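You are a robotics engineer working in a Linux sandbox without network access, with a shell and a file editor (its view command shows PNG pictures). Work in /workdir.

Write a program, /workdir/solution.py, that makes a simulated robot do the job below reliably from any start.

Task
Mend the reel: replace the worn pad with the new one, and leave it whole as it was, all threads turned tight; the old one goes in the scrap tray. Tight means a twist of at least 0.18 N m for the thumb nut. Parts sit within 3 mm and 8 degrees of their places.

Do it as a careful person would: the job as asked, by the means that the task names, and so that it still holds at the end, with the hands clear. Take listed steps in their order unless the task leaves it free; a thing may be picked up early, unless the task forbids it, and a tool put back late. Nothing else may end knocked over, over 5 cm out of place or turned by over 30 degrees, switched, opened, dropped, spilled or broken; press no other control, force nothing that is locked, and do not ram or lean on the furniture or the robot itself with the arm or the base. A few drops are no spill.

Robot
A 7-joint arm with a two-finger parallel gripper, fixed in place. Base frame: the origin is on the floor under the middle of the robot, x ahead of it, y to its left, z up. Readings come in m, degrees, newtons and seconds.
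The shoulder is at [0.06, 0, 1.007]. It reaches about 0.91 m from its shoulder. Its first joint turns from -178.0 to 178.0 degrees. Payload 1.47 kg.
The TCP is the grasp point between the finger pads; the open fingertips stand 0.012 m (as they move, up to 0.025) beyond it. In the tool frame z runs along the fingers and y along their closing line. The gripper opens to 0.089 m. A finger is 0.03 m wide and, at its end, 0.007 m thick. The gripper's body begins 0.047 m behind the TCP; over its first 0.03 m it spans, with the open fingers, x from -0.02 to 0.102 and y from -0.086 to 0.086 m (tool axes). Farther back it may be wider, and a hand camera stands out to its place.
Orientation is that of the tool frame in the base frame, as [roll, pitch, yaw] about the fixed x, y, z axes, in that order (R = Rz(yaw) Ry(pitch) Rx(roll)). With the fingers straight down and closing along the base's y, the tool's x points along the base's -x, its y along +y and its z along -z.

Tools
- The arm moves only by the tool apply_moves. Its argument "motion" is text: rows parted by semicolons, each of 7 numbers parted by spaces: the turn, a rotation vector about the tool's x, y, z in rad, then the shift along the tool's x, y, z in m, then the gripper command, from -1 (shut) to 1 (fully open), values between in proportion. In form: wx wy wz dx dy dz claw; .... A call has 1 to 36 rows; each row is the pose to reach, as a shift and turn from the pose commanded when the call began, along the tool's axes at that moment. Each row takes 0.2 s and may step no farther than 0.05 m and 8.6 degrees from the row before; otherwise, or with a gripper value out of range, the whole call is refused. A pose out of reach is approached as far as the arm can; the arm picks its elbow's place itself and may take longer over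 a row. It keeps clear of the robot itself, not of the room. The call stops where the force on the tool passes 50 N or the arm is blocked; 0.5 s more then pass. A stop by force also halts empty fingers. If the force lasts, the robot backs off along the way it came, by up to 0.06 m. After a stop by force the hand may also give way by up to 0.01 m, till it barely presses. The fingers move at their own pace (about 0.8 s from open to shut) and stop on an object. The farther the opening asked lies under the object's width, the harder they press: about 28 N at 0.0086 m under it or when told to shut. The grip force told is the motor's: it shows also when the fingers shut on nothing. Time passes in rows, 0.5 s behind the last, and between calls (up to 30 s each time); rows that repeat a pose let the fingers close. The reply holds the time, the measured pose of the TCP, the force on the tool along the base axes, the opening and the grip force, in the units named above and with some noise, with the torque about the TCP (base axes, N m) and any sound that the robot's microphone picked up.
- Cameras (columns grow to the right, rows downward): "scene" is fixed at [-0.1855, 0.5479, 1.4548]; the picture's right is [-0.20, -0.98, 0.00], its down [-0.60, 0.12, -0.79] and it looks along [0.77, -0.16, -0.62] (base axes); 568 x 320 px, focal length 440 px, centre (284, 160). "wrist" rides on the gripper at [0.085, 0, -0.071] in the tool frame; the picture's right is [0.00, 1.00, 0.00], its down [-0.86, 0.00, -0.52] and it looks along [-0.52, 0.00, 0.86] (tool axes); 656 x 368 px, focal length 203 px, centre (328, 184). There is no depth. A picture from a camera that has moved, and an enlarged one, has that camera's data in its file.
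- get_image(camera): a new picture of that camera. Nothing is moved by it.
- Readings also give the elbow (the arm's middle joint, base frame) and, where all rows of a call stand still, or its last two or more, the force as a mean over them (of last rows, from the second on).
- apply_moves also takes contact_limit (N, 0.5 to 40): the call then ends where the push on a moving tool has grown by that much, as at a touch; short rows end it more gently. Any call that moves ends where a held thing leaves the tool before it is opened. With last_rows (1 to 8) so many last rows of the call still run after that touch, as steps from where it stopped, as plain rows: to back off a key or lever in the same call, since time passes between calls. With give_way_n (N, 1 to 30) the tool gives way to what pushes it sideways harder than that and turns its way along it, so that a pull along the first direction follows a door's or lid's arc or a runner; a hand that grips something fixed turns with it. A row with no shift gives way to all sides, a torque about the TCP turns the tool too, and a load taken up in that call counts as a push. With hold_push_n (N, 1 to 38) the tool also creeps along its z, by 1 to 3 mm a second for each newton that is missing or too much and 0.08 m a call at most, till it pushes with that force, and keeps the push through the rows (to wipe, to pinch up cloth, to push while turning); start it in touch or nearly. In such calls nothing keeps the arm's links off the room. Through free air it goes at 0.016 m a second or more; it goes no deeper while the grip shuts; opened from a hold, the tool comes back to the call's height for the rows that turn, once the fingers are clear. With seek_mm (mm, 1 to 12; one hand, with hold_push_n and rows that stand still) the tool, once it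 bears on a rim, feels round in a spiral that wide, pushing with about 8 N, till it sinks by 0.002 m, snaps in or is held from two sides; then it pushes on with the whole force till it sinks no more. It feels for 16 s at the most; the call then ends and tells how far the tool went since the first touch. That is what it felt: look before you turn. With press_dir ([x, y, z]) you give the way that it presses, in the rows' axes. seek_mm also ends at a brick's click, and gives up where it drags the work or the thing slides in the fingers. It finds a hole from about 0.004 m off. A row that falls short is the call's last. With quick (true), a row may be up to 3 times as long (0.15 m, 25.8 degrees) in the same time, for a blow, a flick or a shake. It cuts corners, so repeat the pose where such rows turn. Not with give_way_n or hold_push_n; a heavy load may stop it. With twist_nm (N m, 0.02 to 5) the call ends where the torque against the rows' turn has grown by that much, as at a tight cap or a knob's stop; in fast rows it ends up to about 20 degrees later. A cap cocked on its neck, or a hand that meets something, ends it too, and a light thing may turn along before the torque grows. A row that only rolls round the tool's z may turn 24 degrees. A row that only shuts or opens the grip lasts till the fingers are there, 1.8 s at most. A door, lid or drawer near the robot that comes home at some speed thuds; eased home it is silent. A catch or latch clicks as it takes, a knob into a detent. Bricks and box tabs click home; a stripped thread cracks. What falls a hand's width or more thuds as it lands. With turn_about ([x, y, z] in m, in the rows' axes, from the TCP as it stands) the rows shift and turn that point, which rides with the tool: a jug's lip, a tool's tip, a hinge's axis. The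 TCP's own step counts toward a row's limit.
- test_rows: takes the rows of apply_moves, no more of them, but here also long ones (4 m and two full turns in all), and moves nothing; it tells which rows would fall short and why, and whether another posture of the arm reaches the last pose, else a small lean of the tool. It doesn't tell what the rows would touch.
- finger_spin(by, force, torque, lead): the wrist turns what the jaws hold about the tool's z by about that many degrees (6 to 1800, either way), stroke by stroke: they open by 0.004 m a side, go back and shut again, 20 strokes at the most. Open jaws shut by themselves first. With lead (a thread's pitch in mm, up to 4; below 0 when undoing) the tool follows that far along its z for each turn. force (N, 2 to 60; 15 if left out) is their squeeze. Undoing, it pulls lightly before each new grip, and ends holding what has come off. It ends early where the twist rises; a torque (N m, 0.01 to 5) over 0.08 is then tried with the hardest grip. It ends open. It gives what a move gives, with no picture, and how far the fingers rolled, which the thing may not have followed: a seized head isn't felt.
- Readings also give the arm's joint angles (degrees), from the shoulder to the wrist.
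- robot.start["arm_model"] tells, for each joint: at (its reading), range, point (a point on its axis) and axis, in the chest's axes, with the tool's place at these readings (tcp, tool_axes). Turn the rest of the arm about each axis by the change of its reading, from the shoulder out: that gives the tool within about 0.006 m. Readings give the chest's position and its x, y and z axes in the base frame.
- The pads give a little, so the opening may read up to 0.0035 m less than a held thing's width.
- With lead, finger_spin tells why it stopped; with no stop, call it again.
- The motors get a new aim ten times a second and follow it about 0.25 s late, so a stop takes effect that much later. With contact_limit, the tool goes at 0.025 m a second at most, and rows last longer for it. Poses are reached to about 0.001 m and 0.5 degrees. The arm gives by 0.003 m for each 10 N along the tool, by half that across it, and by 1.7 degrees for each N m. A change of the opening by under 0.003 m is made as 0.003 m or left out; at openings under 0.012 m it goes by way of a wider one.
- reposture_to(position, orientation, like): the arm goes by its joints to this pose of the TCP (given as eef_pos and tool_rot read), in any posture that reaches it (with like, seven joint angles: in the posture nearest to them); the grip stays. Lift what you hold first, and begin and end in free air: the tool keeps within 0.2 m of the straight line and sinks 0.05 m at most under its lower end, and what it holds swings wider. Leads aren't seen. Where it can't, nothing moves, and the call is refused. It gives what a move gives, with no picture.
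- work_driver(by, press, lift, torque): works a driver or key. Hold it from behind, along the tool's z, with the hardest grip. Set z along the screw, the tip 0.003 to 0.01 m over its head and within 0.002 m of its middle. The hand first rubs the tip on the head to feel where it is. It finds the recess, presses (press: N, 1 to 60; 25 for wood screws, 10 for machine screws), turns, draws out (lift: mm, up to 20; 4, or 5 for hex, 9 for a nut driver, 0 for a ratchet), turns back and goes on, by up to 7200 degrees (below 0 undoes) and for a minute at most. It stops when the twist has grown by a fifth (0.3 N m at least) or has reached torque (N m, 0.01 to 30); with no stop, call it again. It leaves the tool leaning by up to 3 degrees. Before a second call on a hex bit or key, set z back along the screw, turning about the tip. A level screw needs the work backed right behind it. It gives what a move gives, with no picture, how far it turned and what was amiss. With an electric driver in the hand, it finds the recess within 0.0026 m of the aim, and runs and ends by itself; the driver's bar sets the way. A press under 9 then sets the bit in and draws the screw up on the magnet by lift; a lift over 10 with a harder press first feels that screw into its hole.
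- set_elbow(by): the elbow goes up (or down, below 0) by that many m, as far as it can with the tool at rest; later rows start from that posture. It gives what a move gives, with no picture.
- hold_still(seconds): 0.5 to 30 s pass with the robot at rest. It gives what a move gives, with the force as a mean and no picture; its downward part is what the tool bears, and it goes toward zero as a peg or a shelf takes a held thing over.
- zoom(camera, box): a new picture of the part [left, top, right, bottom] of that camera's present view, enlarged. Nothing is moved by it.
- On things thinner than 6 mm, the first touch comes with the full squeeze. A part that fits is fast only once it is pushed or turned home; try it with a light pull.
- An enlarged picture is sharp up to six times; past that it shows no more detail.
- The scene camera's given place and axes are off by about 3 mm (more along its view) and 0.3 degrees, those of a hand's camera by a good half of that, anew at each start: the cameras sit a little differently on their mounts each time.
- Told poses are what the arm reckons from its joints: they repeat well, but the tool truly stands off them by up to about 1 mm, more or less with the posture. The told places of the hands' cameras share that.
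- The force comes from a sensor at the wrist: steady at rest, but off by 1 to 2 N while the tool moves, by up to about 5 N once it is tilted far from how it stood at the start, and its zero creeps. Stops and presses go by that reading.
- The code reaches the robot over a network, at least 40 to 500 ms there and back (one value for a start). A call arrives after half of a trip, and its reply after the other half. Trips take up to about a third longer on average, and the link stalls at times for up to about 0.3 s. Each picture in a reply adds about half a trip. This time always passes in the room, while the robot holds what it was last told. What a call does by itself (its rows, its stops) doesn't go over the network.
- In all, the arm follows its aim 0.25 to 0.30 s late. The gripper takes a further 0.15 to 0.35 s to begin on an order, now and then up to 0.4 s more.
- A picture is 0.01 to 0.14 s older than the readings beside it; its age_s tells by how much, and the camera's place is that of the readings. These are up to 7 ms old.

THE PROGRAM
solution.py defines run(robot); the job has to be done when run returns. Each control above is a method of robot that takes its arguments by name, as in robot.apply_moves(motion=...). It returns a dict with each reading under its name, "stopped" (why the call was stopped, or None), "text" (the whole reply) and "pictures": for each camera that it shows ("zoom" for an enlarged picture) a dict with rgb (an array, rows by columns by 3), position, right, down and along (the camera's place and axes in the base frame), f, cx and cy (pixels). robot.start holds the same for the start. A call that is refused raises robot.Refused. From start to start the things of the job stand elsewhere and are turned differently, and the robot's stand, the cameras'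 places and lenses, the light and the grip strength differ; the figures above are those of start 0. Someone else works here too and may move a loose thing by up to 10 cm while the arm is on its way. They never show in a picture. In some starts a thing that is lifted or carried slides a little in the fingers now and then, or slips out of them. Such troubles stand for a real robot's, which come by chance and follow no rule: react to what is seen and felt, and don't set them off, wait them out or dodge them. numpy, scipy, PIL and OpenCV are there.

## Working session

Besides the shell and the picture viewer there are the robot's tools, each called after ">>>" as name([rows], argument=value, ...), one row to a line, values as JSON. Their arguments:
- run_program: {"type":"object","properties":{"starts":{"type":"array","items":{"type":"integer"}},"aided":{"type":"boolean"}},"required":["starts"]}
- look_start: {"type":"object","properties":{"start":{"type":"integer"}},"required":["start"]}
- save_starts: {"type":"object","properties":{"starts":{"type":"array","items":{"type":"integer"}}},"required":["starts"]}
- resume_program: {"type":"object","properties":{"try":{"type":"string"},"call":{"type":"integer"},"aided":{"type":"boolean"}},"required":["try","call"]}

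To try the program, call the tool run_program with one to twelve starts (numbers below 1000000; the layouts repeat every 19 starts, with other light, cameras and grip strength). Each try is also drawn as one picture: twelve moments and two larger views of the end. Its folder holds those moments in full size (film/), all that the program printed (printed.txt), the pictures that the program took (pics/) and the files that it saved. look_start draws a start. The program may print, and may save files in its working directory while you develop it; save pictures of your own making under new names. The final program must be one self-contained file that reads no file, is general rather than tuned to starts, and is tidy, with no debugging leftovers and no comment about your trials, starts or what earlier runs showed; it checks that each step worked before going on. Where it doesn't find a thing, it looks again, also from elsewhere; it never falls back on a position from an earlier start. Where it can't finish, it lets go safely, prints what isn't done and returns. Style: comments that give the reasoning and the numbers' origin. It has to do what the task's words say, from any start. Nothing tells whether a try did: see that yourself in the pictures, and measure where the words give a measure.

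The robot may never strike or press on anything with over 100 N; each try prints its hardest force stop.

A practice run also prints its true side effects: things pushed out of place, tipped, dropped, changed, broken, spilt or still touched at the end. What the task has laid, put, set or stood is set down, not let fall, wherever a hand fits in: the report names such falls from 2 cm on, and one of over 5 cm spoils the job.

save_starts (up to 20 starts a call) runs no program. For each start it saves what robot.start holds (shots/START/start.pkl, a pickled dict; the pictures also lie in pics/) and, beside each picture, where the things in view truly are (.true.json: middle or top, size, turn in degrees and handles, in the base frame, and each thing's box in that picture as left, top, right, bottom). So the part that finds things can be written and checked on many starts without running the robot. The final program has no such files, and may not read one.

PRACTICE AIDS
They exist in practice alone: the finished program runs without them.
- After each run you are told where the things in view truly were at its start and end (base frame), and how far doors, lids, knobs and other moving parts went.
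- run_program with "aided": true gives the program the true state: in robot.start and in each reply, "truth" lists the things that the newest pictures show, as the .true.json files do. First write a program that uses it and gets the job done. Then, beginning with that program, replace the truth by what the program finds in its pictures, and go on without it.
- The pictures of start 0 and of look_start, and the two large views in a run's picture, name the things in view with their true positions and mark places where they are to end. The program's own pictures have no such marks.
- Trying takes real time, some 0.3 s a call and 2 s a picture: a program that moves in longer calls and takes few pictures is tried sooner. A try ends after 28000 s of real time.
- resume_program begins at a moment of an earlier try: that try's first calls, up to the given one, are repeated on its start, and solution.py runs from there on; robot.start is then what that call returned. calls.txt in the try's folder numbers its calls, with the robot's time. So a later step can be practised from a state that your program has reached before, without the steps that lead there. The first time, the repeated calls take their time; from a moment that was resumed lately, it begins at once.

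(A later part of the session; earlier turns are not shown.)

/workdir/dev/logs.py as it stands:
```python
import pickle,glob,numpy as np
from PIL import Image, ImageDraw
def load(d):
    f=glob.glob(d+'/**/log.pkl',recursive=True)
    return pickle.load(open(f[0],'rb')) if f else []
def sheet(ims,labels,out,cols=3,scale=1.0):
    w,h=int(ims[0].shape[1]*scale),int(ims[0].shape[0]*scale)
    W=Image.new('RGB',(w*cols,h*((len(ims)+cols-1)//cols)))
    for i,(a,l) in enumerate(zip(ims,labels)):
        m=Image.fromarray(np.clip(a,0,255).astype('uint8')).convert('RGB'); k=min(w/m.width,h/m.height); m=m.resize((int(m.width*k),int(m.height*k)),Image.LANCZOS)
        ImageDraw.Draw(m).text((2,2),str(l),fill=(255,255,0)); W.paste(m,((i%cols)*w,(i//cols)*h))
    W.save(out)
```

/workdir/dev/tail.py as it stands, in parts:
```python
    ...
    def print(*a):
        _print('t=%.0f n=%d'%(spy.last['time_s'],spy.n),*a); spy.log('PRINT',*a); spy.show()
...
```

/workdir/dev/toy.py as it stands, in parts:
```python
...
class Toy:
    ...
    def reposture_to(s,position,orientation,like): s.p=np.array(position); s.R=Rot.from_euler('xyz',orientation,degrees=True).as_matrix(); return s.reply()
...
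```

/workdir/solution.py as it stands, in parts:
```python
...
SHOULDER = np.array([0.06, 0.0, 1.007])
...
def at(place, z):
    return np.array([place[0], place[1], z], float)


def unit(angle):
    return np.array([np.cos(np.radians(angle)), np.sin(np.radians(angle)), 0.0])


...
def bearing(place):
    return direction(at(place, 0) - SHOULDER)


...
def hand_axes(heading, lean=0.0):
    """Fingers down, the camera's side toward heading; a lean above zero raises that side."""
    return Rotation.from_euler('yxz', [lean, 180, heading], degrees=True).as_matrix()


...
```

```bash
cd /workdir && seg(){ awk -v a=$2 -v b=$3 '$1 ~ /^[0-9]+$/ {p=($1>=a && $1<=b)} p' runs/$1/log.txt | grep -v -E '^    (reel base|white|satin|blue|worn|new|scrap|reel_)' | cut -c1-${4:-210}; }; seg 019_start83 199 296
```

```text
199 [8s] mv13  t 319.6 [0.1951, 0.3402, 0.885] [180.0, 30.2, -146.7] F [-0.6, 0.0, 0.7] T [-0.04, -0.01, -0.03] gap 0.0461 0.0 J [48, -28, 28, 165, -23, 19, -117]  
200 zoom 
      fit tighten>tighten>fetch>approach>confirm>recognise thumb 0.94 | thumb nut [0.1996, 0.3439, 0.74] tilt 0.0 
201 [3s] mv2  t 321.0 [0.1954, 0.3405, 0.885] [-179.9, 30.1, -147.2] F [-0.2, 0.2, -0.1] T [-0.01, -0.02, -0.03] gap 0.0461 0.1 J [48, -28, 28, 165, -23, 19, -117]  
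202 [3s] mv3  t 322.3 [0.1947, 0.3411, 0.7902] [-179.9, 30.2, -147.3] F [-0.6, -0.1, 0.4] T [0.0, -0.05, -0.03] gap 0.042 0.0 J [-12, -24, 83, 163, -51, -6, -85]  
203 zoom 
      fit tighten>tighten>fetch>approach>confirm>recognise thumb 0.98 | thumb nut [0.2011, 0.3444, 0.7401] tilt 0.0 
204 [3s] mv1  t 323.4 [0.1961, 0.3416, 0.7899] [-179.9, 30.1, -147.2] F [-0.6, 0.1, 0.2] T [-0.01, -0.06, -0.04] gap 0.042 0.1 J [-13, -25, 84, 163, -51, -6, -86]  
205 [7s] mv5 {'contact_limit': 4} t 325.9 [0.1964, 0.3424, 0.7704] [-179.9, 30.1, -147.2] F [-0.5, -0.1, 0.2] T [0.01, -0.05, -0.02] gap 0.042 0.0 J [-2, 9, 70, 155, -100, 25, -51]  
206 [5s] mv1  t 327.4 [0.1964, 0.342, 0.7704] [-179.8, 30.1, -147.2] F [-0.4, 0.0, 0.0] T [0.0, -0.06, -0.03] gap 0.0292 27.9 J [-2, 9, 70, 155, -100, 25, -51]  
207 [6s] mv4 {'contact_limit': 6} t 328.9 [0.1966, 0.3417, 0.785] [-179.9, 30.0, -147.2] F [-0.8, -0.3, -0.5] T [0.04, -0.07, -0.03] gap 0.0292 28.3 J [-4, -2, 72, 156, -92, 15, -55]  
208 zoom 
      fit tighten>tighten>fetch>take>see_held thumb 1.00 | thumb nut [0.2008, 0.3448, 0.7719] tilt 179.4 
209 [17s] mv17  t 333.4 [0.1673, 0.4212, 0.8806] [179.7, -45.3, 167.8] F [-0.3, -0.5, -0.7] T [0.02, -0.02, -0.08] gap 0.0292 27.4 J [35, 13, 22, 123, 40, 69, -134]  
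210 zoom 
      fit tighten>tighten>park>carry>see_held thumb 0.97 | thumb nut [0.1556, 0.424, 0.872] tilt 105.0 
211 [6s] mv3  t 334.8 [0.1655, 0.4216, 0.7872] [-179.9, -45.0, 167.3] F [-0.3, 0.1, -0.4] T [-0.03, -0.05, -0.03] gap 0.0292 28.1 J [37, 26, 22, 125, 40, 56, -140]  
212 [8s] mv12 {'contact_limit': 3} t 336.9 [0.1665, 0.4218, 0.7685] [-179.9, -45.0, 167.3] F [0.0, -0.5, 0.4] T [0.03, -0.06, -0.07] gap 0.0292 28.1 J [37, 28, 22, 124, 40, 54, -141] STOP in row 7: the force on
213 zoom 
      fit tighten>tighten>park>set_down>see_held thumb 0.97 | thumb nut [0.1547, 0.4245, 0.7599] tilt 105.4 
214 [5s] mv1  t 338.6 [0.1664, 0.4218, 0.7685] [-179.9, -45.0, 167.3] F [-0.3, 0.0, 0.2] T [-0.03, -0.04, -0.03] gap 0.0423 0.0 J [37, 28, 22, 124, 40, 54, -141]  
215 [4s] mv3  t 339.9 [0.1661, 0.4213, 0.8847] [-179.9, -44.8, 167.2] F [-0.6, -0.2, 0.0] T [0.0, -0.05, -0.06] gap 0.0423 0.1 J [33, 12, 24, 124, 40, 68, -132]  
216 zoom 
      fit tighten>tighten>park>set_down>confirm>recognise thumb 0.58 | thumb nut [0.1547, 0.4245, 0.74] tilt 0.0 
      fit tighten>tighten>park>set_down>confirm>recognise thumb 0.47 | thumb nut [0.1584, 0.424, 0.74] tilt 0.0 
      fit tighten>tighten>park>set_down>confirm>recognise thumb 0.54 | thumb nut [0.1548, 0.4253, 0.74] tilt 0.0 
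      fit tighten>tighten>park>set_down>confirm>recognise thumb 0.51 | thumb nut [0.1534, 0.4251, 0.74] tilt 0.0 
      fit tighten>tighten>park>set_down>confirm>recognise thumb 0.55 | thumb nut [0.1546, 0.4235, 0.74] tilt 0.0 
      fit tighten>tighten>park>set_down>confirm>recognise thumb 0.93 | thumb nut [0.1586, 0.4244, 0.757] tilt 90.8 
PRINT Trying again: the thumb nut sat badly in the fingers.
    thumb nut [0.149, 0.426, 0.754] -102.0 90 [0.734, 0.773] 216
217 [3s] mv1  t 341.3 [0.1661, 0.4216, 0.8848] [-179.9, -45.0, 167.3] F [-0.4, -0.3, 0.2] T [0.0, -0.04, -0.06] gap 0.0544 0.1 J [33, 13, 24, 123, 40, 69, -132]  
218 [8s] mv13  t 344.8 [0.1527, 0.4251, 0.8857] [180.0, -44.9, 76.8] F [-0.8, -0.2, -0.1] T [0.04, -0.05, -0.08] gap 0.0544 0.1 J [28, -12, 57, 145, 149, 3, -137]  
219 [4s] mv12  t 345.9 [0.1511, 0.4255, 0.8849] [-179.8, -45.1, 65.4] F [-0.2, -0.2, 0.1] T [0.02, 0.0, -0.02] gap 0.0544 0.0 J [8, -19, 78, 141, 167, -1, -139]  ["out of reach, approached as far as the arm can
PRINT Trying again: the arm fell short of a place.
    thumb nut [0.149, 0.426, 0.754] -102.0 90 [0.734, 0.773] 219
220 [2s] mv1  t 347.2 [0.1513, 0.4255, 0.885] [-179.8, -45.1, 65.4] F [-0.4, -0.1, 0.2] T [-0.01, -0.01, -0.05] gap 0.0665 0.0 J [8, -19, 78, 141, 167, -1, -139]  
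221 [2s] mv2  t 348.3 [0.1514, 0.4255, 0.9296] [-179.8, -45.0, 65.4] F [-0.7, 0.3, -0.1] T [-0.02, -0.05, -0.09] gap 0.0665 0.0 J [27, -17, 60, 138, 160, -10, -136]  
222 [3s] mv4  t 349.8 [0.151, 0.4258, 1.0597] [-179.7, -45.0, 65.4] F [-1.0, -0.3, -0.1] T [0.05, -0.08, -0.1] gap 0.0665 0.1 J [72, -16, 16, 122, 157, -33, -142]  
223 [9s] reposture_to {'position': [0.1513, 0.4255, 1.06], 'orientation': [180, 0, -162.11038930072863], 'like': [77.88961069927136, 0, 0, 100, 0, 80, -120]} t 353.8 [0.1521, 0.4253, 1.0602] [-180.0, 0.0, -162.
224 [9s] mv15  t 357.6 [0.1449, 0.4266, 0.9691] [-179.7, -23.3, 88.7] F [-0.6, -0.4, 0.3] T [0.04, -0.06, -0.03] gap 0.0665 0.0 J [68, -21, 9, 146, 15, 33, -23]  
225 [9s] mv14  t 361.6 [0.1387, 0.4291, 0.8849] [180.0, -45.0, -12.9] F [-0.4, -0.2, 0.4] T [0.04, -0.02, 0.0] gap 0.0665 0.1 J [63, 16, 39, 121, -51, 79, 141]  
226 zoom 
      fit tighten>tighten>fetch>approach>confirm>recognise thumb 0.54 | thumb nut [0.156, 0.4237, 0.74] tilt 0.0 
      fit tighten>tighten>fetch>approach>confirm>recognise thumb 0.50 | thumb nut [0.1574, 0.4247, 0.74] tilt 0.0 
      fit tighten>tighten>fetch>approach>confirm>recognise thumb 0.47 | thumb nut [0.1563, 0.4264, 0.74] tilt 0.0 
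      fit tighten>tighten>fetch>approach>confirm>recognise thumb 0.58 | thumb nut [0.1543, 0.4246, 0.74] tilt 0.0 
      fit tighten>tighten>fetch>approach>confirm>recognise thumb 0.55 | thumb nut [0.1561, 0.4231, 0.74] tilt 0.0 
      fit tighten>tighten>fetch>approach>confirm>recognise thumb 0.91 | thumb nut [0.1593, 0.4237, 0.7571] tilt 88.7 
227 [3s] mv2  t 363.1 [0.1401, 0.4283, 0.885] [179.9, -45.0, -12.7] F [-0.4, -0.3, 0.3] T [0.05, -0.02, 0.01] gap 0.0665 0.1 J [63, 16, 39, 121, -51, 78, 141]  
228 [2s] mv2  t 364.2 [0.139, 0.4288, 0.8075] [179.9, -45.1, -13.0] F [-0.4, -0.1, 0.6] T [0.05, 0.02, 0.0] gap 0.0423 0.1 J [66, 26, 35, 122, -58, 75, 150]  
229 zoom 
      fit tighten>tighten>fetch>approach>confirm>recognise thumb 0.59 | thumb nut [0.1564, 0.4252, 0.74] tilt 0.0 
      fit tighten>tighten>fetch>approach>confirm>recognise thumb 0.57 | thumb nut [0.159, 0.4255, 0.74] tilt 0.0 
      fit tighten>tighten>fetch>approach>confirm>recognise thumb 0.57 | thumb nut [0.1571, 0.4274, 0.74] tilt 0.0 
      fit tighten>tighten>fetch>approach>confirm>recognise thumb 0.53 | thumb nut [0.1547, 0.425, 0.74] tilt 0.0 
      fit tighten>tighten>fetch>approach>confirm>recognise thumb 0.64 | thumb nut [0.1559, 0.4243, 0.74] tilt 0.0 
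      fit tighten>tighten>fetch>approach>confirm>recognise thumb 0.93 | thumb nut [0.1592, 0.4238, 0.7562] tilt 88.2 
230 [6s] mv9 {'contact_limit': 4} t 367.1 [0.1398, 0.4284, 0.7726] [179.9, -45.1, -13.0] F [-0.4, -0.2, 0.3] T [0.04, -0.02, 0.01] gap 0.0423 0.0 J [67, 31, 33, 121, -62, 73, 154]  
231 [7s] mv1  t 369.2 [0.1397, 0.4283, 0.7728] [179.9, -45.0, -12.9] F [-0.8, -0.2, 0.6] T [0.02, -0.03, 0.0] gap 0.0275 28.0 J [67, 31, 33, 121, -61, 73, 154]  
232 [5s] mv4 {'contact_limit': 6} t 370.6 [0.1402, 0.4274, 0.7875] [179.9, -45.0, -12.9] F [-0.5, -0.1, -0.6] T [0.02, -0.06, 0.0] gap 0.0275 28.1 J [66, 29, 34, 122, -60, 74, 152]  
233 zoom 
      fit tighten>tighten>fetch>take>see_held thumb 1.00 | thumb nut [0.1595, 0.4229, 0.7711] tilt 87.8 
234 [20s] mv18  t 375.3 [0.1404, 0.4276, 0.8454] [-180.0, -6.2, 115.3] F [-0.2, -0.2, -0.6] T [0.02, -0.04, -0.01] gap 0.0275 28.3 J [38, 2, 41, 139, 4, 35, -41]  
235 [17s] mv17  t 379.4 [0.1485, 0.4161, 0.8837] [179.9, 30.1, -127.8] F [-0.7, -0.3, -0.3] T [0.01, -0.06, -0.04] gap 0.0275 27.9 J [46, -15, 34, 156, -28, 11, -125]  
236 zoom 
      fit tighten>tighten>park>carry>see_held thumb 0.97 | thumb nut [0.1549, 0.4245, 0.8598] tilt 12.6 
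237 [7s] mv3  t 381.1 [0.1494, 0.417, 0.7869] [-180.0, 30.0, -127.8] F [-0.6, -0.3, -0.5] T [0.01, -0.06, -0.03] gap 0.0275 27.4 J [11, 17, 64, 147, -100, 25, -67]  
238 [8s] mv8 {'contact_limit': 3} t 383.1 [0.149, 0.4167, 0.7693] [-179.9, 29.9, -127.7] F [-0.1, -0.6, 0.4] T [0.02, -0.03, -0.01] gap 0.0275 27.9 J [14, 22, 61, 146, -106, 29, -63] STOP in row 7: the force on
239 zoom 
      fit tighten>tighten>park>set_down>see_held thumb 0.97 | thumb nut [0.1553, 0.425, 0.7456] tilt 12.6 
240 [4s] mv1  t 384.6 [0.149, 0.4167, 0.7693] [-179.9, 30.0, -127.7] F [-0.6, -0.3, 0.1] T [0.03, -0.06, -0.03] gap 0.042 0.2 J [14, 22, 61, 146, -106, 29, -63]  
241 [3s] mv3  t 386.1 [0.1488, 0.416, 0.885] [-179.8, 30.1, -127.7] F [-0.8, -0.2, -0.2] T [0.04, -0.1, -0.05] gap 0.042 0.0 J [46, -16, 34, 156, -28, 12, -125]  
242 zoom 
      fit tighten>tighten>park>set_down>confirm>recognise thumb 0.79 | thumb nut [0.1567, 0.4259, 0.7399] tilt 0.0 
      fit tighten>tighten>park>set_down>confirm>recognise thumb 0.79 | thumb nut [0.1567, 0.4259, 0.7399] tilt 0.0 
      fit tighten>tighten>park>set_down>confirm>recognise thumb 0.76 | thumb nut [0.1567, 0.4259, 0.7399] tilt 0.0 
      fit tighten>tighten>park>set_down>confirm>recognise thumb 0.79 | thumb nut [0.1567, 0.4259, 0.7399] tilt 0.0 
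      fit tighten>tighten>park>set_down>confirm>recognise thumb 0.77 | thumb nut [0.1566, 0.4258, 0.74] tilt 0.0 
PRINT Trying again: the thumb nut sat badly in the fingers.
    thumb nut [0.158, 0.429, 0.755] 75.0 165 [0.743, 0.767] 239
243 [3s] mv1  t 387.6 [0.1488, 0.4163, 0.885] [-179.7, 30.2, -127.7] F [-0.6, -0.2, -0.1] T [0.04, -0.08, -0.04] gap 0.0541 0.0 J [45, -16, 34, 156, -28, 12, -125]  
244 [3s] mv2  t 388.7 [0.1535, 0.4218, 0.8849] [179.7, 30.0, -128.0] F [-0.9, -0.3, 0.0] T [0.03, -0.11, -0.05] gap 0.0541 0.0 J [44, -14, 34, 155, -29, 11, -125]  
245 zoom 
      fit tighten>tighten>fetch>approach>confirm>recognise thumb 0.77 | thumb nut [0.1568, 0.4258, 0.74] tilt 0.0 
      fit tighten>tighten>fetch>approach>confirm>recognise thumb 0.82 | thumb nut [0.1568, 0.4258, 0.74] tilt 0.0 
      fit tighten>tighten>fetch>approach>confirm>recognise thumb 0.79 | thumb nut [0.1568, 0.4258, 0.74] tilt 0.0 
      fit tighten>tighten>fetch>approach>confirm>recognise thumb 0.77 | thumb nut [0.1567, 0.4258, 0.74] tilt 0.0 
      fit tighten>tighten>fetch>approach>confirm>recognise thumb 0.80 | thumb nut [0.1568, 0.4258, 0.74] tilt 0.0 
246 [3s] mv2  t 390.1 [0.1534, 0.4217, 0.885] [179.7, 30.0, -128.0] F [-0.9, -0.5, 0.0] T [0.06, -0.11, -0.04] gap 0.0541 0.1 J [44, -14, 34, 155, -29, 11, -125]  
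247 [3s] mv3  t 391.6 [0.1534, 0.4221, 0.7898] [179.8, 30.2, -127.9] F [-0.9, -0.4, 0.2] T [0.04, -0.1, -0.04] gap 0.042 0.0 J [14, 16, 61, 146, -100, 23, -68]  
248 zoom 
      fit tighten>tighten>fetch>approach>confirm>recognise thumb 0.73 | thumb nut [0.156, 0.4244, 0.74] tilt 0.0 
      fit tighten>tighten>fetch>approach>confirm>recognise thumb 0.72 | thumb nut [0.156, 0.4243, 0.74] tilt 0.0 
      fit tighten>tighten>fetch>approach>confirm>recognise thumb 0.68 | thumb nut [0.1559, 0.4246, 0.7399] tilt 0.0 
      fit tighten>tighten>fetch>approach>confirm>recognise thumb 0.71 | thumb nut [0.1559, 0.4246, 0.74] tilt 0.0 
      fit tighten>tighten>fetch>approach>confirm>recognise thumb 0.73 | thumb nut [0.156, 0.4242, 0.74] tilt 0.0 
249 [2s] mv1  t 392.7 [0.1528, 0.4196, 0.7898] [179.9, 30.1, -127.8] F [-0.9, 0.3, 0.3] T [-0.05, -0.1, -0.08] gap 0.042 0.1 J [14, 15, 61, 146, -100, 22, -67]  
250 [3s] mv5 {'contact_limit': 4} t 394.4 [0.1525, 0.4198, 0.7701] [179.9, 30.1, -127.9] F [-0.7, -0.3, 0.1] T [0.04, -0.08, -0.04] gap 0.042 0.1 J [17, 21, 58, 145, -106, 27, -63]  
251 [4s] mv1  t 395.9 [0.1528, 0.4198, 0.7702] [-180.0, 30.1, -127.8] F [-0.3, -0.4, 0.1] T [0.02, -0.09, -0.04] gap 0.0281 27.6 J [17, 21, 58, 145, -106, 27, -63]  
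252 [5s] mv4 {'contact_limit': 6} t 397.4 [0.1525, 0.4195, 0.785] [179.9, 30.1, -127.8] F [-0.7, -0.3, -0.5] T [0.03, -0.07, -0.04] gap 0.0281 28.6 J [15, 16, 60, 146, -101, 23, -66]  
253 zoom 
      fit tighten>tighten>fetch>take>see_held thumb 0.83 | thumb nut [0.156, 0.4244, 0.7712] tilt 179.4 
      fit tighten>tighten>fetch>take>see_held thumb 0.35 | thumb nut [0.157, 0.4255, 0.7683] tilt 179.9 
      fit tighten>tighten>fetch>take>see_held thumb 0.39 | thumb nut [0.1553, 0.4227, 0.7696] tilt 179.7 
      fit tighten>tighten>fetch>take>see_held thumb 0.85 | thumb nut [0.1565, 0.4252, 0.7709] tilt 178.9 
254 [15s] mv14  t 401.1 [0.1664, 0.4222, 0.8821] [-179.6, -45.0, 167.1] F [-0.4, -0.2, -0.4] T [-0.01, -0.07, -0.05] gap 0.0281 27.6 J [-15, 46, 80, 126, -1, 56, -101]  
255 zoom 
      fit tighten>tighten>park>carry>see_held thumb 0.78 | thumb nut [0.1546, 0.4248, 0.8725] tilt 107.3 
      fit tighten>tighten>park>carry>see_held thumb 0.86 | thumb nut [0.1536, 0.4249, 0.8684] tilt 105.0 
256 [5s] mv3  t 402.8 [0.1683, 0.4216, 0.7915] [-179.7, -44.9, 167.3] F [-0.6, -0.5, -0.3] T [0.02, -0.1, -0.08] gap 0.0281 28.2 J [-7, 52, 66, 127, -7, 47, -105]  
257 [7s] mv11 {'contact_limit': 3} t 404.8 [0.1692, 0.4214, 0.771] [-179.7, -44.9, 167.2] F [-0.3, -0.3, -0.3] T [-0.01, -0.07, -0.06] gap 0.0275 27.2 J [-5, 54, 63, 126, -9, 45, -106] STOP in row 7: the force 
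258 zoom 
      fit tighten>tighten>park>set_down>see_held thumb 0.97 | thumb nut [0.1559, 0.4244, 0.7568] tilt 105.0 
259 [5s] mv1  t 406.3 [0.1692, 0.4214, 0.7711] [-179.7, -44.9, 167.2] F [-0.5, -0.1, 0.2] T [-0.02, -0.06, -0.05] gap 0.042 0.0 J [-5, 54, 63, 126, -9, 45, -106]  
260 [3s] mv3  t 407.7 [0.1684, 0.4214, 0.8862] [180.0, -44.7, 167.3] F [-0.4, -0.3, 0.0] T [0.01, -0.03, -0.08] gap 0.042 0.0 J [-16, 46, 81, 126, -2, 56, -101]  
261 zoom 
      fit tighten>tighten>park>set_down>confirm>recognise thumb 0.47 | thumb nut [0.1468, 0.4263, 0.74] tilt 0.0 
      fit tighten>tighten>park>set_down>confirm>recognise thumb 0.54 | thumb nut [0.1483, 0.4267, 0.74] tilt 0.0 
      fit tighten>tighten>park>set_down>confirm>recognise thumb 0.43 | thumb nut [0.1465, 0.4283, 0.74] tilt 0.0 
      fit tighten>tighten>park>set_down>confirm>recognise thumb 0.38 | thumb nut [0.1426, 0.4273, 0.74] tilt 0.0 
      fit tighten>tighten>park>set_down>confirm>recognise thumb 0.45 | thumb nut [0.146, 0.4256, 0.74] tilt 0.0 
      fit tighten>tighten>park>set_down>confirm>recognise thumb 0.95 | thumb nut [0.1594, 0.4241, 0.7563] tilt 90.7 
PRINT Trying again: the thumb nut sat badly in the fingers.
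    thumb nut [0.154, 0.425, 0.754] 78.0 90 [0.734, 0.773] 261
262 [3s] mv1  t 409.2 [0.1685, 0.4215, 0.8855] [-179.9, -44.8, 167.3] F [-0.4, -0.3, 0.1] T [0.0, -0.04, -0.07] gap 0.0541 0.0 J [-16, 46, 80, 126, -2, 56, -101]  
263 [7s] mv13  t 412.9 [0.1554, 0.4255, 0.8852] [-179.7, -44.9, 76.8] F [-0.5, -0.3, -0.2] T [0.05, -0.04, -0.07] gap 0.0541 0.1 J [-10, 27, 103, 160, 55, -39, -56]  
264 [7s] mv13  t 416.2 [0.1393, 0.4283, 0.8852] [-180.0, -45.0, -13.1] F [-0.2, -0.2, 0.2] T [0.03, -0.02, 0.0] gap 0.0541 0.0 J [79, 46, 34, 93, 121, -88, -31]  
265 zoom 
      fit tighten>tighten>fetch>approach>confirm>recognise thumb 0.46 | thumb nut [0.1488, 0.4263, 0.74] tilt 0.0 
      fit tighten>tighten>fetch>approach>confirm>recognise thumb 0.55 | thumb nut [0.1513, 0.4261, 0.74] tilt 0.0 
      fit tighten>tighten>fetch>approach>confirm>recognise thumb 0.41 | thumb nut [0.1486, 0.4276, 0.74] tilt 0.0 
      fit tighten>tighten>fetch>approach>confirm>recognise thumb 0.50 | thumb nut [0.1486, 0.4267, 0.74] tilt 0.0 
      fit tighten>tighten>fetch>approach>confirm>recognise thumb 0.47 | thumb nut [0.1492, 0.4255, 0.74] tilt 0.0 
      fit tighten>tighten>fetch>approach>confirm>recognise thumb 0.91 | thumb nut [0.1608, 0.4236, 0.7573] tilt 88.7 
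266 [2s] mv1  t 417.4 [0.1417, 0.4287, 0.8855] [-179.9, -45.1, -13.6] F [-0.6, -0.1, 0.2] T [0.02, -0.06, -0.01] gap 0.0541 0.1 J [80, 46, 31, 92, 122, -87, -32]  
267 [5s] mv2  t 419.1 [0.1413, 0.4283, 0.8074] [-179.9, -45.1, -13.6] F [-0.6, -0.1, 0.3] T [0.04, -0.04, -0.01] gap 0.042 0.1 J [83, 54, 29, 93, 118, -82, -25]  
268 zoom 
      fit tighten>tighten>fetch>approach>confirm>recognise thumb 0.45 | thumb nut [0.1487, 0.4263, 0.74] tilt 0.0 
      fit tighten>tighten>fetch>approach>confirm>recognise thumb 0.42 | thumb nut [0.1495, 0.426, 0.74] tilt 0.0 
      fit tighten>tighten>fetch>approach>confirm>recognise thumb 0.51 | thumb nut [0.1485, 0.4276, 0.74] tilt 0.0 
      fit tighten>tighten>fetch>approach>confirm>recognise thumb 0.49 | thumb nut [0.1479, 0.4259, 0.74] tilt 0.0 
      fit tighten>tighten>fetch>approach>confirm>recognise thumb 0.49 | thumb nut [0.1477, 0.4251, 0.74] tilt 0.0 
      fit tighten>tighten>fetch>approach>confirm>recognise thumb 0.91 | thumb nut [0.1604, 0.4241, 0.756] tilt 87.8 
269 [3s] mv1  t 420.2 [0.1413, 0.4283, 0.8076] [-179.9, -45.1, -13.6] F [-0.5, -0.4, 0.3] T [0.07, -0.03, 0.02] gap 0.042 0.1 J [83, 54, 29, 93, 118, -82, -25]  
270 [7s] mv9 {'contact_limit': 4} t 422.7 [0.1418, 0.4284, 0.7725] [-179.9, -45.1, -13.6] F [-0.9, -0.2, 0.3] T [0.03, -0.08, 0.0] gap 0.042 0.0 J [84, 58, 28, 91, 117, -80, -23]  
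271 [7s] mv1  t 424.6 [0.1408, 0.4286, 0.7723] [-179.9, -45.1, -13.6] F [-0.5, -0.5, 0.3] T [0.06, -0.07, 0.03] gap 0.0275 27.7 J [84, 59, 28, 91, 117, -80, -23]  
272 [6s] mv4 {'contact_limit': 6} t 426.1 [0.1409, 0.429, 0.7877] [-179.9, -45.1, -13.6] F [-1.0, -0.2, -0.2] T [0.04, -0.07, 0.01] gap 0.0275 28.3 J [83, 57, 28, 92, 117, -81, -24]  
273 zoom 
      fit tighten>tighten>fetch>take>see_held thumb 1.00 | thumb nut [0.1595, 0.4245, 0.7715] tilt 87.6 
274 [20s] mv18  t 430.7 [0.1415, 0.4289, 0.8448] [-180.0, -5.9, 115.2] F [-0.4, -0.3, -0.5] T [0.02, -0.08, -0.02] gap 0.0275 27.6 J [28, 52, 77, 108, 124, -63, -170]  
275 [6s] mv17  t 432.0 [0.14, 0.4275, 0.8523] [-180.0, -0.7, 132.5] F [-0.7, -0.4, -0.2] T [0.05, -0.12, -0.01] gap 0.0275 27.4 J [30, 82, 98, 106, 100, -95, -175]  ['out of reach, approached as far as the arm 
PRINT Trying again: the arm fell short of a place.
    thumb nut [0.142, 0.426, 0.83] -78.0 46 [0.811, 0.849] 275
276 [6s] mv4 {'contact_limit': 6} t 433.6 [0.1387, 0.427, 0.8676] [-180.0, -0.7, 132.5] F [-0.6, -0.3, -0.4] T [0.03, -0.1, -0.02] gap 0.0275 28.6 J [30, 81, 99, 105, 101, -96, -175]  
277 [4s] mv2  t 434.5 [0.1383, 0.427, 0.8778] [179.5, -1.0, 132.5] F [-0.6, -0.3, -0.8] T [0.03, -0.1, -0.02] gap 0.0275 28.0 J [30, 78, 99, 105, 103, -95, -176]  ['out of reach, approached as far as the arm ca
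278 [3s] mv2  t 435.5 [0.1364, 0.4245, 0.8942] [179.5, -0.9, 132.0] F [-0.7, -0.3, -0.3] T [0.04, -0.11, -0.02] gap 0.0275 27.8 J [30, 76, 100, 105, 106, -95, -175]  ['out of reach, approached as far as the arm
279 [4s] mv15  t 436.7 [0.1363, 0.4245, 0.8942] [179.5, -1.0, 132.0] F [-0.3, -0.2, -0.5] T [0.01, -0.06, -0.01] gap 0.0275 27.7 J [30, 76, 100, 105, 106, -95, -175]  ['out of reach, approached as far as the ar
PRINT Trying again: the arm fell short of a place.
    thumb nut [0.138, 0.423, 0.872] -78.0 46 [0.853, 0.891] 279
280 [7s] mv4 {'contact_limit': 6} t 438.4 [0.1343, 0.4227, 0.9086] [179.5, -1.0, 132.0] F [-0.7, -0.3, -0.4] T [0.02, -0.11, -0.01] gap 0.0275 27.8 J [30, 74, 100, 104, 108, -95, -176]  
281 [4s] mv1  t 439.3 [0.1342, 0.4227, 0.9085] [179.5, -1.0, 132.0] F [-0.7, -0.5, -0.4] T [0.05, -0.11, -0.01] gap 0.0275 27.5 J [30, 74, 100, 104, 108, -95, -176]  ['out of reach, approached as far as the arm
282 [4s] mv1  t 440.3 [0.1331, 0.4219, 0.9185] [179.1, -1.2, 131.5] F [-0.9, -0.6, -0.2] T [0.07, -0.15, -0.02] gap 0.0275 28.0 J [30, 73, 101, 104, 109, -95, -175]  ['out of reach, approached as far as the arm
283 [4s] mv15  t 441.4 [0.1326, 0.4211, 0.9183] [179.1, -1.2, 132.0] F [-0.6, -0.2, -0.3] T [0.02, -0.1, -0.02] gap 0.0275 28.0 J [30, 73, 101, 104, 109, -95, -175]  ['out of reach, approached as far as the arm
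PRINT Trying again: the arm fell short of a place.
    thumb nut [0.135, 0.419, 0.896] -78.0 46 [0.877, 0.915] 283
284 [7s] mv4 {'contact_limit': 6} t 443.1 [0.1305, 0.4199, 0.9325] [178.9, -0.8, 131.5] F [-0.6, -0.3, -0.4] T [0.04, -0.1, -0.02] gap 0.0275 27.8 J [30, 70, 101, 103, 110, -96, -175]  
285 [4s] mv4  t 443.9 [0.1305, 0.4199, 0.9323] [178.9, -0.8, 131.5] F [-0.5, -0.1, -0.3] T [0.01, -0.08, -0.02] gap 0.0275 27.8 J [30, 70, 101, 103, 110, -96, -175]  ['out of reach, approached as far as the arm
286 [8s] mv5  t 445.9 [0.1086, 0.2947, 1.0578] [179.9, -1.0, 131.1] F [-0.3, -0.3, -0.6] T [0.04, -0.06, -0.02] gap 0.0275 27.5 J [8, 50, 121, 114, 138, -95, -175]  
287 [4s] mv16  t 447.1 [0.1089, 0.2948, 1.0577] [179.8, -1.0, 131.1] F [-0.7, -0.2, -0.7] T [0.02, -0.11, -0.02] gap 0.0275 28.2 J [8, 50, 121, 114, 138, -95, -175]  ['out of reach, approached as far as the arm
PRINT Trying again: the arm fell short of a place.
    thumb nut [0.111, 0.293, 1.036] -80.0 46 [1.016, 1.055] 287
PRINT Stopped, as eight attempts failed.  Not done: screw the thumb nut on tight.
    thumb nut [0.111, 0.293, 1.036] -80.0 46 [1.016, 1.055] 287
288 [4s] mv4 {'contact_limit': 6} t 448.1 [0.1077, 0.2943, 1.0607] [179.8, -1.0, 131.1] F [-0.5, -0.2, -0.6] T [0.02, -0.09, -0.02] gap 0.0275 28.8 J [8, 50, 121, 114, 138, -95, -175]  ['out of reach, approache
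289 [4s] mv2 {'contact_limit': 3} t 449.2 [0.1088, 0.2951, 1.0569] [179.9, -1.0, 131.1] F [-0.7, -0.1, -0.4] T [0.01, -0.11, -0.02] gap 0.0275 27.7 J [8, 51, 121, 114, 138, -95, -175]  
290 [4s] mv1  t 450.5 [0.1086, 0.2949, 1.0568] [179.4, -1.3, 131.1] F [-0.8, -0.4, 0.1] T [0.04, -0.13, -0.02] gap 0.042 0.0 J [8, 50, 121, 114, 138, -94, -175]  ['heard: thud, thud, thud, thud']
```

```bash
cd /workdir && cat > dev/wrist.py <<'EOF'
import sys,re,glob,pickle; sys.path.insert(0,'/workdir/dev')
from lib import *
st=pickle.load(open(sorted(glob.glob('shots/*/start.pkl'))[0],'rb'))
m=st['arm_model']
print({k:(v if k!='joints' else None) for k,v in m.items()} if isinstance(m,dict) else type(m))
for j in (m['joints'] if isinstance(m,dict) and 'joints' in m else []): print(j)
EOF
python dev/wrist.py; seg(){ awk -v a=$2 -v b=$3 '$1 ~ /^[0-9]+$/ {p=($1>=a && $1<=b)} p' runs/$1/log.txt | grep -v -E '^    (reel base|white|satin|blue|worn|new|scrap|reel_)|fit ' | cut -c1-${4:-190}; }; seg 019_start76 211 217;  seg 019_start80 274 279
```

```text
{'at': [71.11, -37.71, -37.29, 130.29, -22.0, 81.93, -136.67], 'range': [[-175.0, 175.0], [-116.0, 118.0], [-175.0, 175.0], [-3.0, 181.0], [-175.0, 175.0], [-95.0, 178.0], [-175.0, 175.0]], 'point': [[0.06, 0.0, 0.0], [0.06, 0.0, 0.0], [0.002, -0.1696, 0.2318], [0.0428, -0.1486, 0.2573], [0.3168, 0.0697, 0.2804], [0.3168, 0.0697, 0.2804], [0.3722, 0.1218, 0.1834]], 'axis': [[0.0, 0.0, 1.0], [-0.9461, 0.3238, 0.0], [-0.1981, -0.5787, 0.7911], [-0.5975, 0.7111, 0.3706], [0.7207, 0.6788, -0.1404], [-0.6857, 0.7279, -0.0003], [0.0001, -0.0003, -1.0]], 'slides': [False, False, False, False, False, False, False], 'tcp': [0.3722, 0.1218, 0.0336], 'tool_axes': [[-1.0, 0.0007, -0.0001], [0.0007, 1.0, -0.0003], [0.0001, -0.0003, -1.0]]}
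211 [4s] mv5 {'contact_limit': 4} t 328.1 [0.3054, 0.5127, 0.7702] [-179.6, 30.1, -140.5] F [0.5, 0.3, 0.7] T [-0.06, 0.11, 0.02] gap 0.0421 0.0 J [86, 30, -25, 124, -51, 2, -102]  
212 [7s] mv1  t 330.1 [0.3054, 0.5128, 0.7705] [-179.7, 30.1, -140.5] F [0.3, 0.4, 0.6] T [-0.06, 0.06, 0.0] gap 0.0276 28.3 J [86, 30, -25, 124, -51, 2, -102]  
213 [6s] mv4 {'contact_limit': 6} t 331.5 [0.305, 0.5124, 0.7848] [-179.7, 30.0, -140.5] F [0.7, 0.5, -0.2] T [-0.07, 0.11, 0.0] gap 0.0276 27.7 J [84, 27, -23, 125, -50, 4, -104]  
214 zoom 
215 [17s] mv18  t 335.6 [0.3057, 0.5127, 0.8746] [180.0, -32.8, 132.4] F [0.9, 0.4, 0.6] T [-0.08, 0.08, 0.09] gap 0.0 20.0 J [48, 22, 7, 110, 41, 49, -105] STOP in row 15: the held thing le
PRINT Trying again: the thumb nut slipped out of the fingers.
    thumb nut [0.352, 0.662, 0.748] 141.0 4 [0.74, 0.757] 215
216 [3s] mv1  t 337.0 [0.3056, 0.5126, 0.8744] [180.0, -32.8, 132.4] F [0.5, 0.4, 0.6] T [-0.08, 0.04, 0.06] gap 0.0416 0.1 J [48, 22, 7, 110, 41, 49, -105]  
217 [2s] mv1  t 337.8 [0.3055, 0.5127, 0.8852] [180.0, -32.8, 132.4] F [0.5, 0.1, 0.8] T [-0.07, 0.01, 0.05] gap 0.0416 0.0 J [48, 20, 7, 110, 40, 50, -104]  
274 [12s] mv13  t 431.3 [0.2719, 0.2308, 0.9239] [179.8, 3.1, 114.3] F [-0.4, 0.2, 0.3] T [-0.04, -0.06, -0.01] gap 0.0275 27.2 J [-15, 70, 110, 130, 118, -95, -176]  ['out of reach, approac
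PRINT Trying again: the arm fell short of a place.
    thumb nut [0.274, 0.226, 0.902] -139.0 42 [0.883, 0.921] 274
275 [4s] mv4 {'contact_limit': 6} t 432.7 [0.2699, 0.2313, 0.9342] [179.8, 3.2, 113.7] F [-0.4, 0.1, 0.3] T [-0.03, -0.05, -0.01] gap 0.0275 27.8 J [-15, 70, 111, 129, 119, -95, -175]  ['out
276 [3s] mv3 {'contact_limit': 3} t 434.0 [0.2719, 0.2305, 0.9229] [179.8, 3.1, 113.7] F [-0.3, 0.1, 0.4] T [-0.02, -0.04, -0.01] gap 0.0275 27.9 J [-15, 70, 110, 130, 118, -94, -175]  
277 [3s] mv1  t 435.3 [0.2719, 0.2305, 0.923] [179.8, 3.1, 113.7] F [-0.5, 0.3, 1.3] T [-0.05, -0.07, -0.01] gap 0.042 0.2 J [-15, 70, 110, 130, 118, -94, -175]  ['heard: thud']
PRINT Trying again: the thumb nut caught on something.
    thumb nut [0.144, 0.371, 0.106] -157.0 173 [0.096, 0.115] 277
PRINT Stopped, as eight attempts failed.  Not done: screw the thumb nut on tight.
    thumb nut [0.144, 0.371, 0.106] -157.0 173 [0.096, 0.115] 277
278 [3s] mv1  t 436.3 [0.2719, 0.2305, 0.9229] [179.8, 3.1, 113.7] F [-0.4, 0.3, 1.2] T [-0.05, -0.05, -0.01] gap 0.0541 0.1 J [-15, 70, 110, 130, 118, -94, -175]  ['heard: thud']
279 [2s] mv1  t 437.3 [0.2719, 0.2302, 0.9301] [179.8, 3.1, 113.7] F [-0.3, 0.2, 1.1] T [-0.04, -0.04, -0.01] gap 0.0541 0.1 J [-15, 70, 110, 130, 118, -95, -175]  
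```

```bash
cd /workdir && grep -h contact_limit runs/016_*/log.txt runs/018_*/log.txt | grep -c 'out of reach'; cat src/p*.py > solution.py; cat >> solution.py <<'EOF'


def run(robot):
    tcp=np.array(robot.start['eef_pos']); front=bearing(tcp); print(robot.start['joint angles'])
    def go(place,axes,like):
        try:
            k=dict(like=like) if like else {}
            r=robot.reposture_to(position=list(map(float,place)),orientation=Rotation.from_matrix(axes).as_euler('xyz',degrees=True).tolist(),**k)
            print('ok',np.round(place,2),r['joint angles']); return True
        except robot.Refused as e: print('refused',np.round(place,2),str(e)[:260]); return False
    home=lambda: go(at(SHOULDER+0.45*unit(front),1.06),hand_axes(front+120),[front,0,0,100,0,80,-120])
    if home(): return
    for lean,z in ((60,1.1),(90,1.1),(30,1.1),(60,1.25),(0,1.2)):
        if go(at(SHOULDER+0.5*unit(front),z),hand_axes(front,lean),[front,0,0,120,0,10,0]) and home(): return
    go(at(SHOULDER+0.45*unit(front),1.06),hand_axes(front+120),None); home()
EOF
```

```text
0
```

>>> resume_program(try="019_start83", call=284, aided=true)

```text
start 83: the program ran to its end; ended at 447 s after 9 calls; force stops 0; side effects: reel nut is still touched; picture: runs/020_start83/film.png
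truly, at the start (base frame, m): reel base middle [0.174, 0.567, 0.789], turned -15.0 degrees; new pad middle [0.382, 0.456, 0.744], turned -85.0 degrees; white reel flange middle [0.174, 0.567, 0.79], turned -15.0 degrees; satin ribbon roll middle [0.174, 0.567, 0.795], turned -15.0 degrees; blue reel flange middle [0.174, 0.567, 0.816], turned -15.0 degrees; thumb nut middle [0.174, 0.567, 0.831], turned -15.0 degrees; scrap tray top [0.439, 0.286, 0.744], turned -65.0 degrees; thread mast middle [0.014, 0.82, 0.835], turned -135.0 degrees; green serger cone middle [-0.106, 0.7, 0.787], turned -135.0 degrees
truly, at the end (base frame, m): reel base middle [0.174, 0.567, 0.789], turned -15.0 degrees; white reel flange middle [0.174, 0.567, 0.79], turned -13.0 degrees; satin ribbon roll middle [0.174, 0.568, 0.795], turned -16.0 degrees; blue reel flange middle [0.174, 0.567, 0.816], turned -12.0 degrees; thumb nut middle [0.147, 0.515, 1.097], turned 111.0 degrees; worn pad middle [0.439, 0.287, 0.748], turned -60.0 degrees; scrap tray top [0.439, 0.286, 0.744], turned -65.0 degrees; leaflet middle [0.437, 0.632, 0.873], turned -46.0 degrees; thread mast middle [0.014, 0.82, 0.835], turned -135.0 degrees
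[30.4, 70.2, 101.2, 102.8, 110.7, -95.2, -175.3]
refused [0.13 0.44 1.06] it found no way there; nothing moved
refused [0.14 0.49 1.1 ] it found no way there; nothing moved
ok [0.14 0.49 1.1 ] [4.8, 66.7, 105.2, 153.7, 20.9, -78.7, -75.4]
refused [0.13 0.44 1.06] it found no way there; nothing moved
refused [0.14 0.49 1.1 ] it found no way there; nothing moved
refused [0.14 0.49 1.25] it found no way there; nothing moved
refused [0.14 0.49 1.2 ] it found no way there; nothing moved
refused [0.13 0.44 1.06] it found no way there; nothing moved
refused [0.13 0.44 1.06] it found no way there; nothing moved
```

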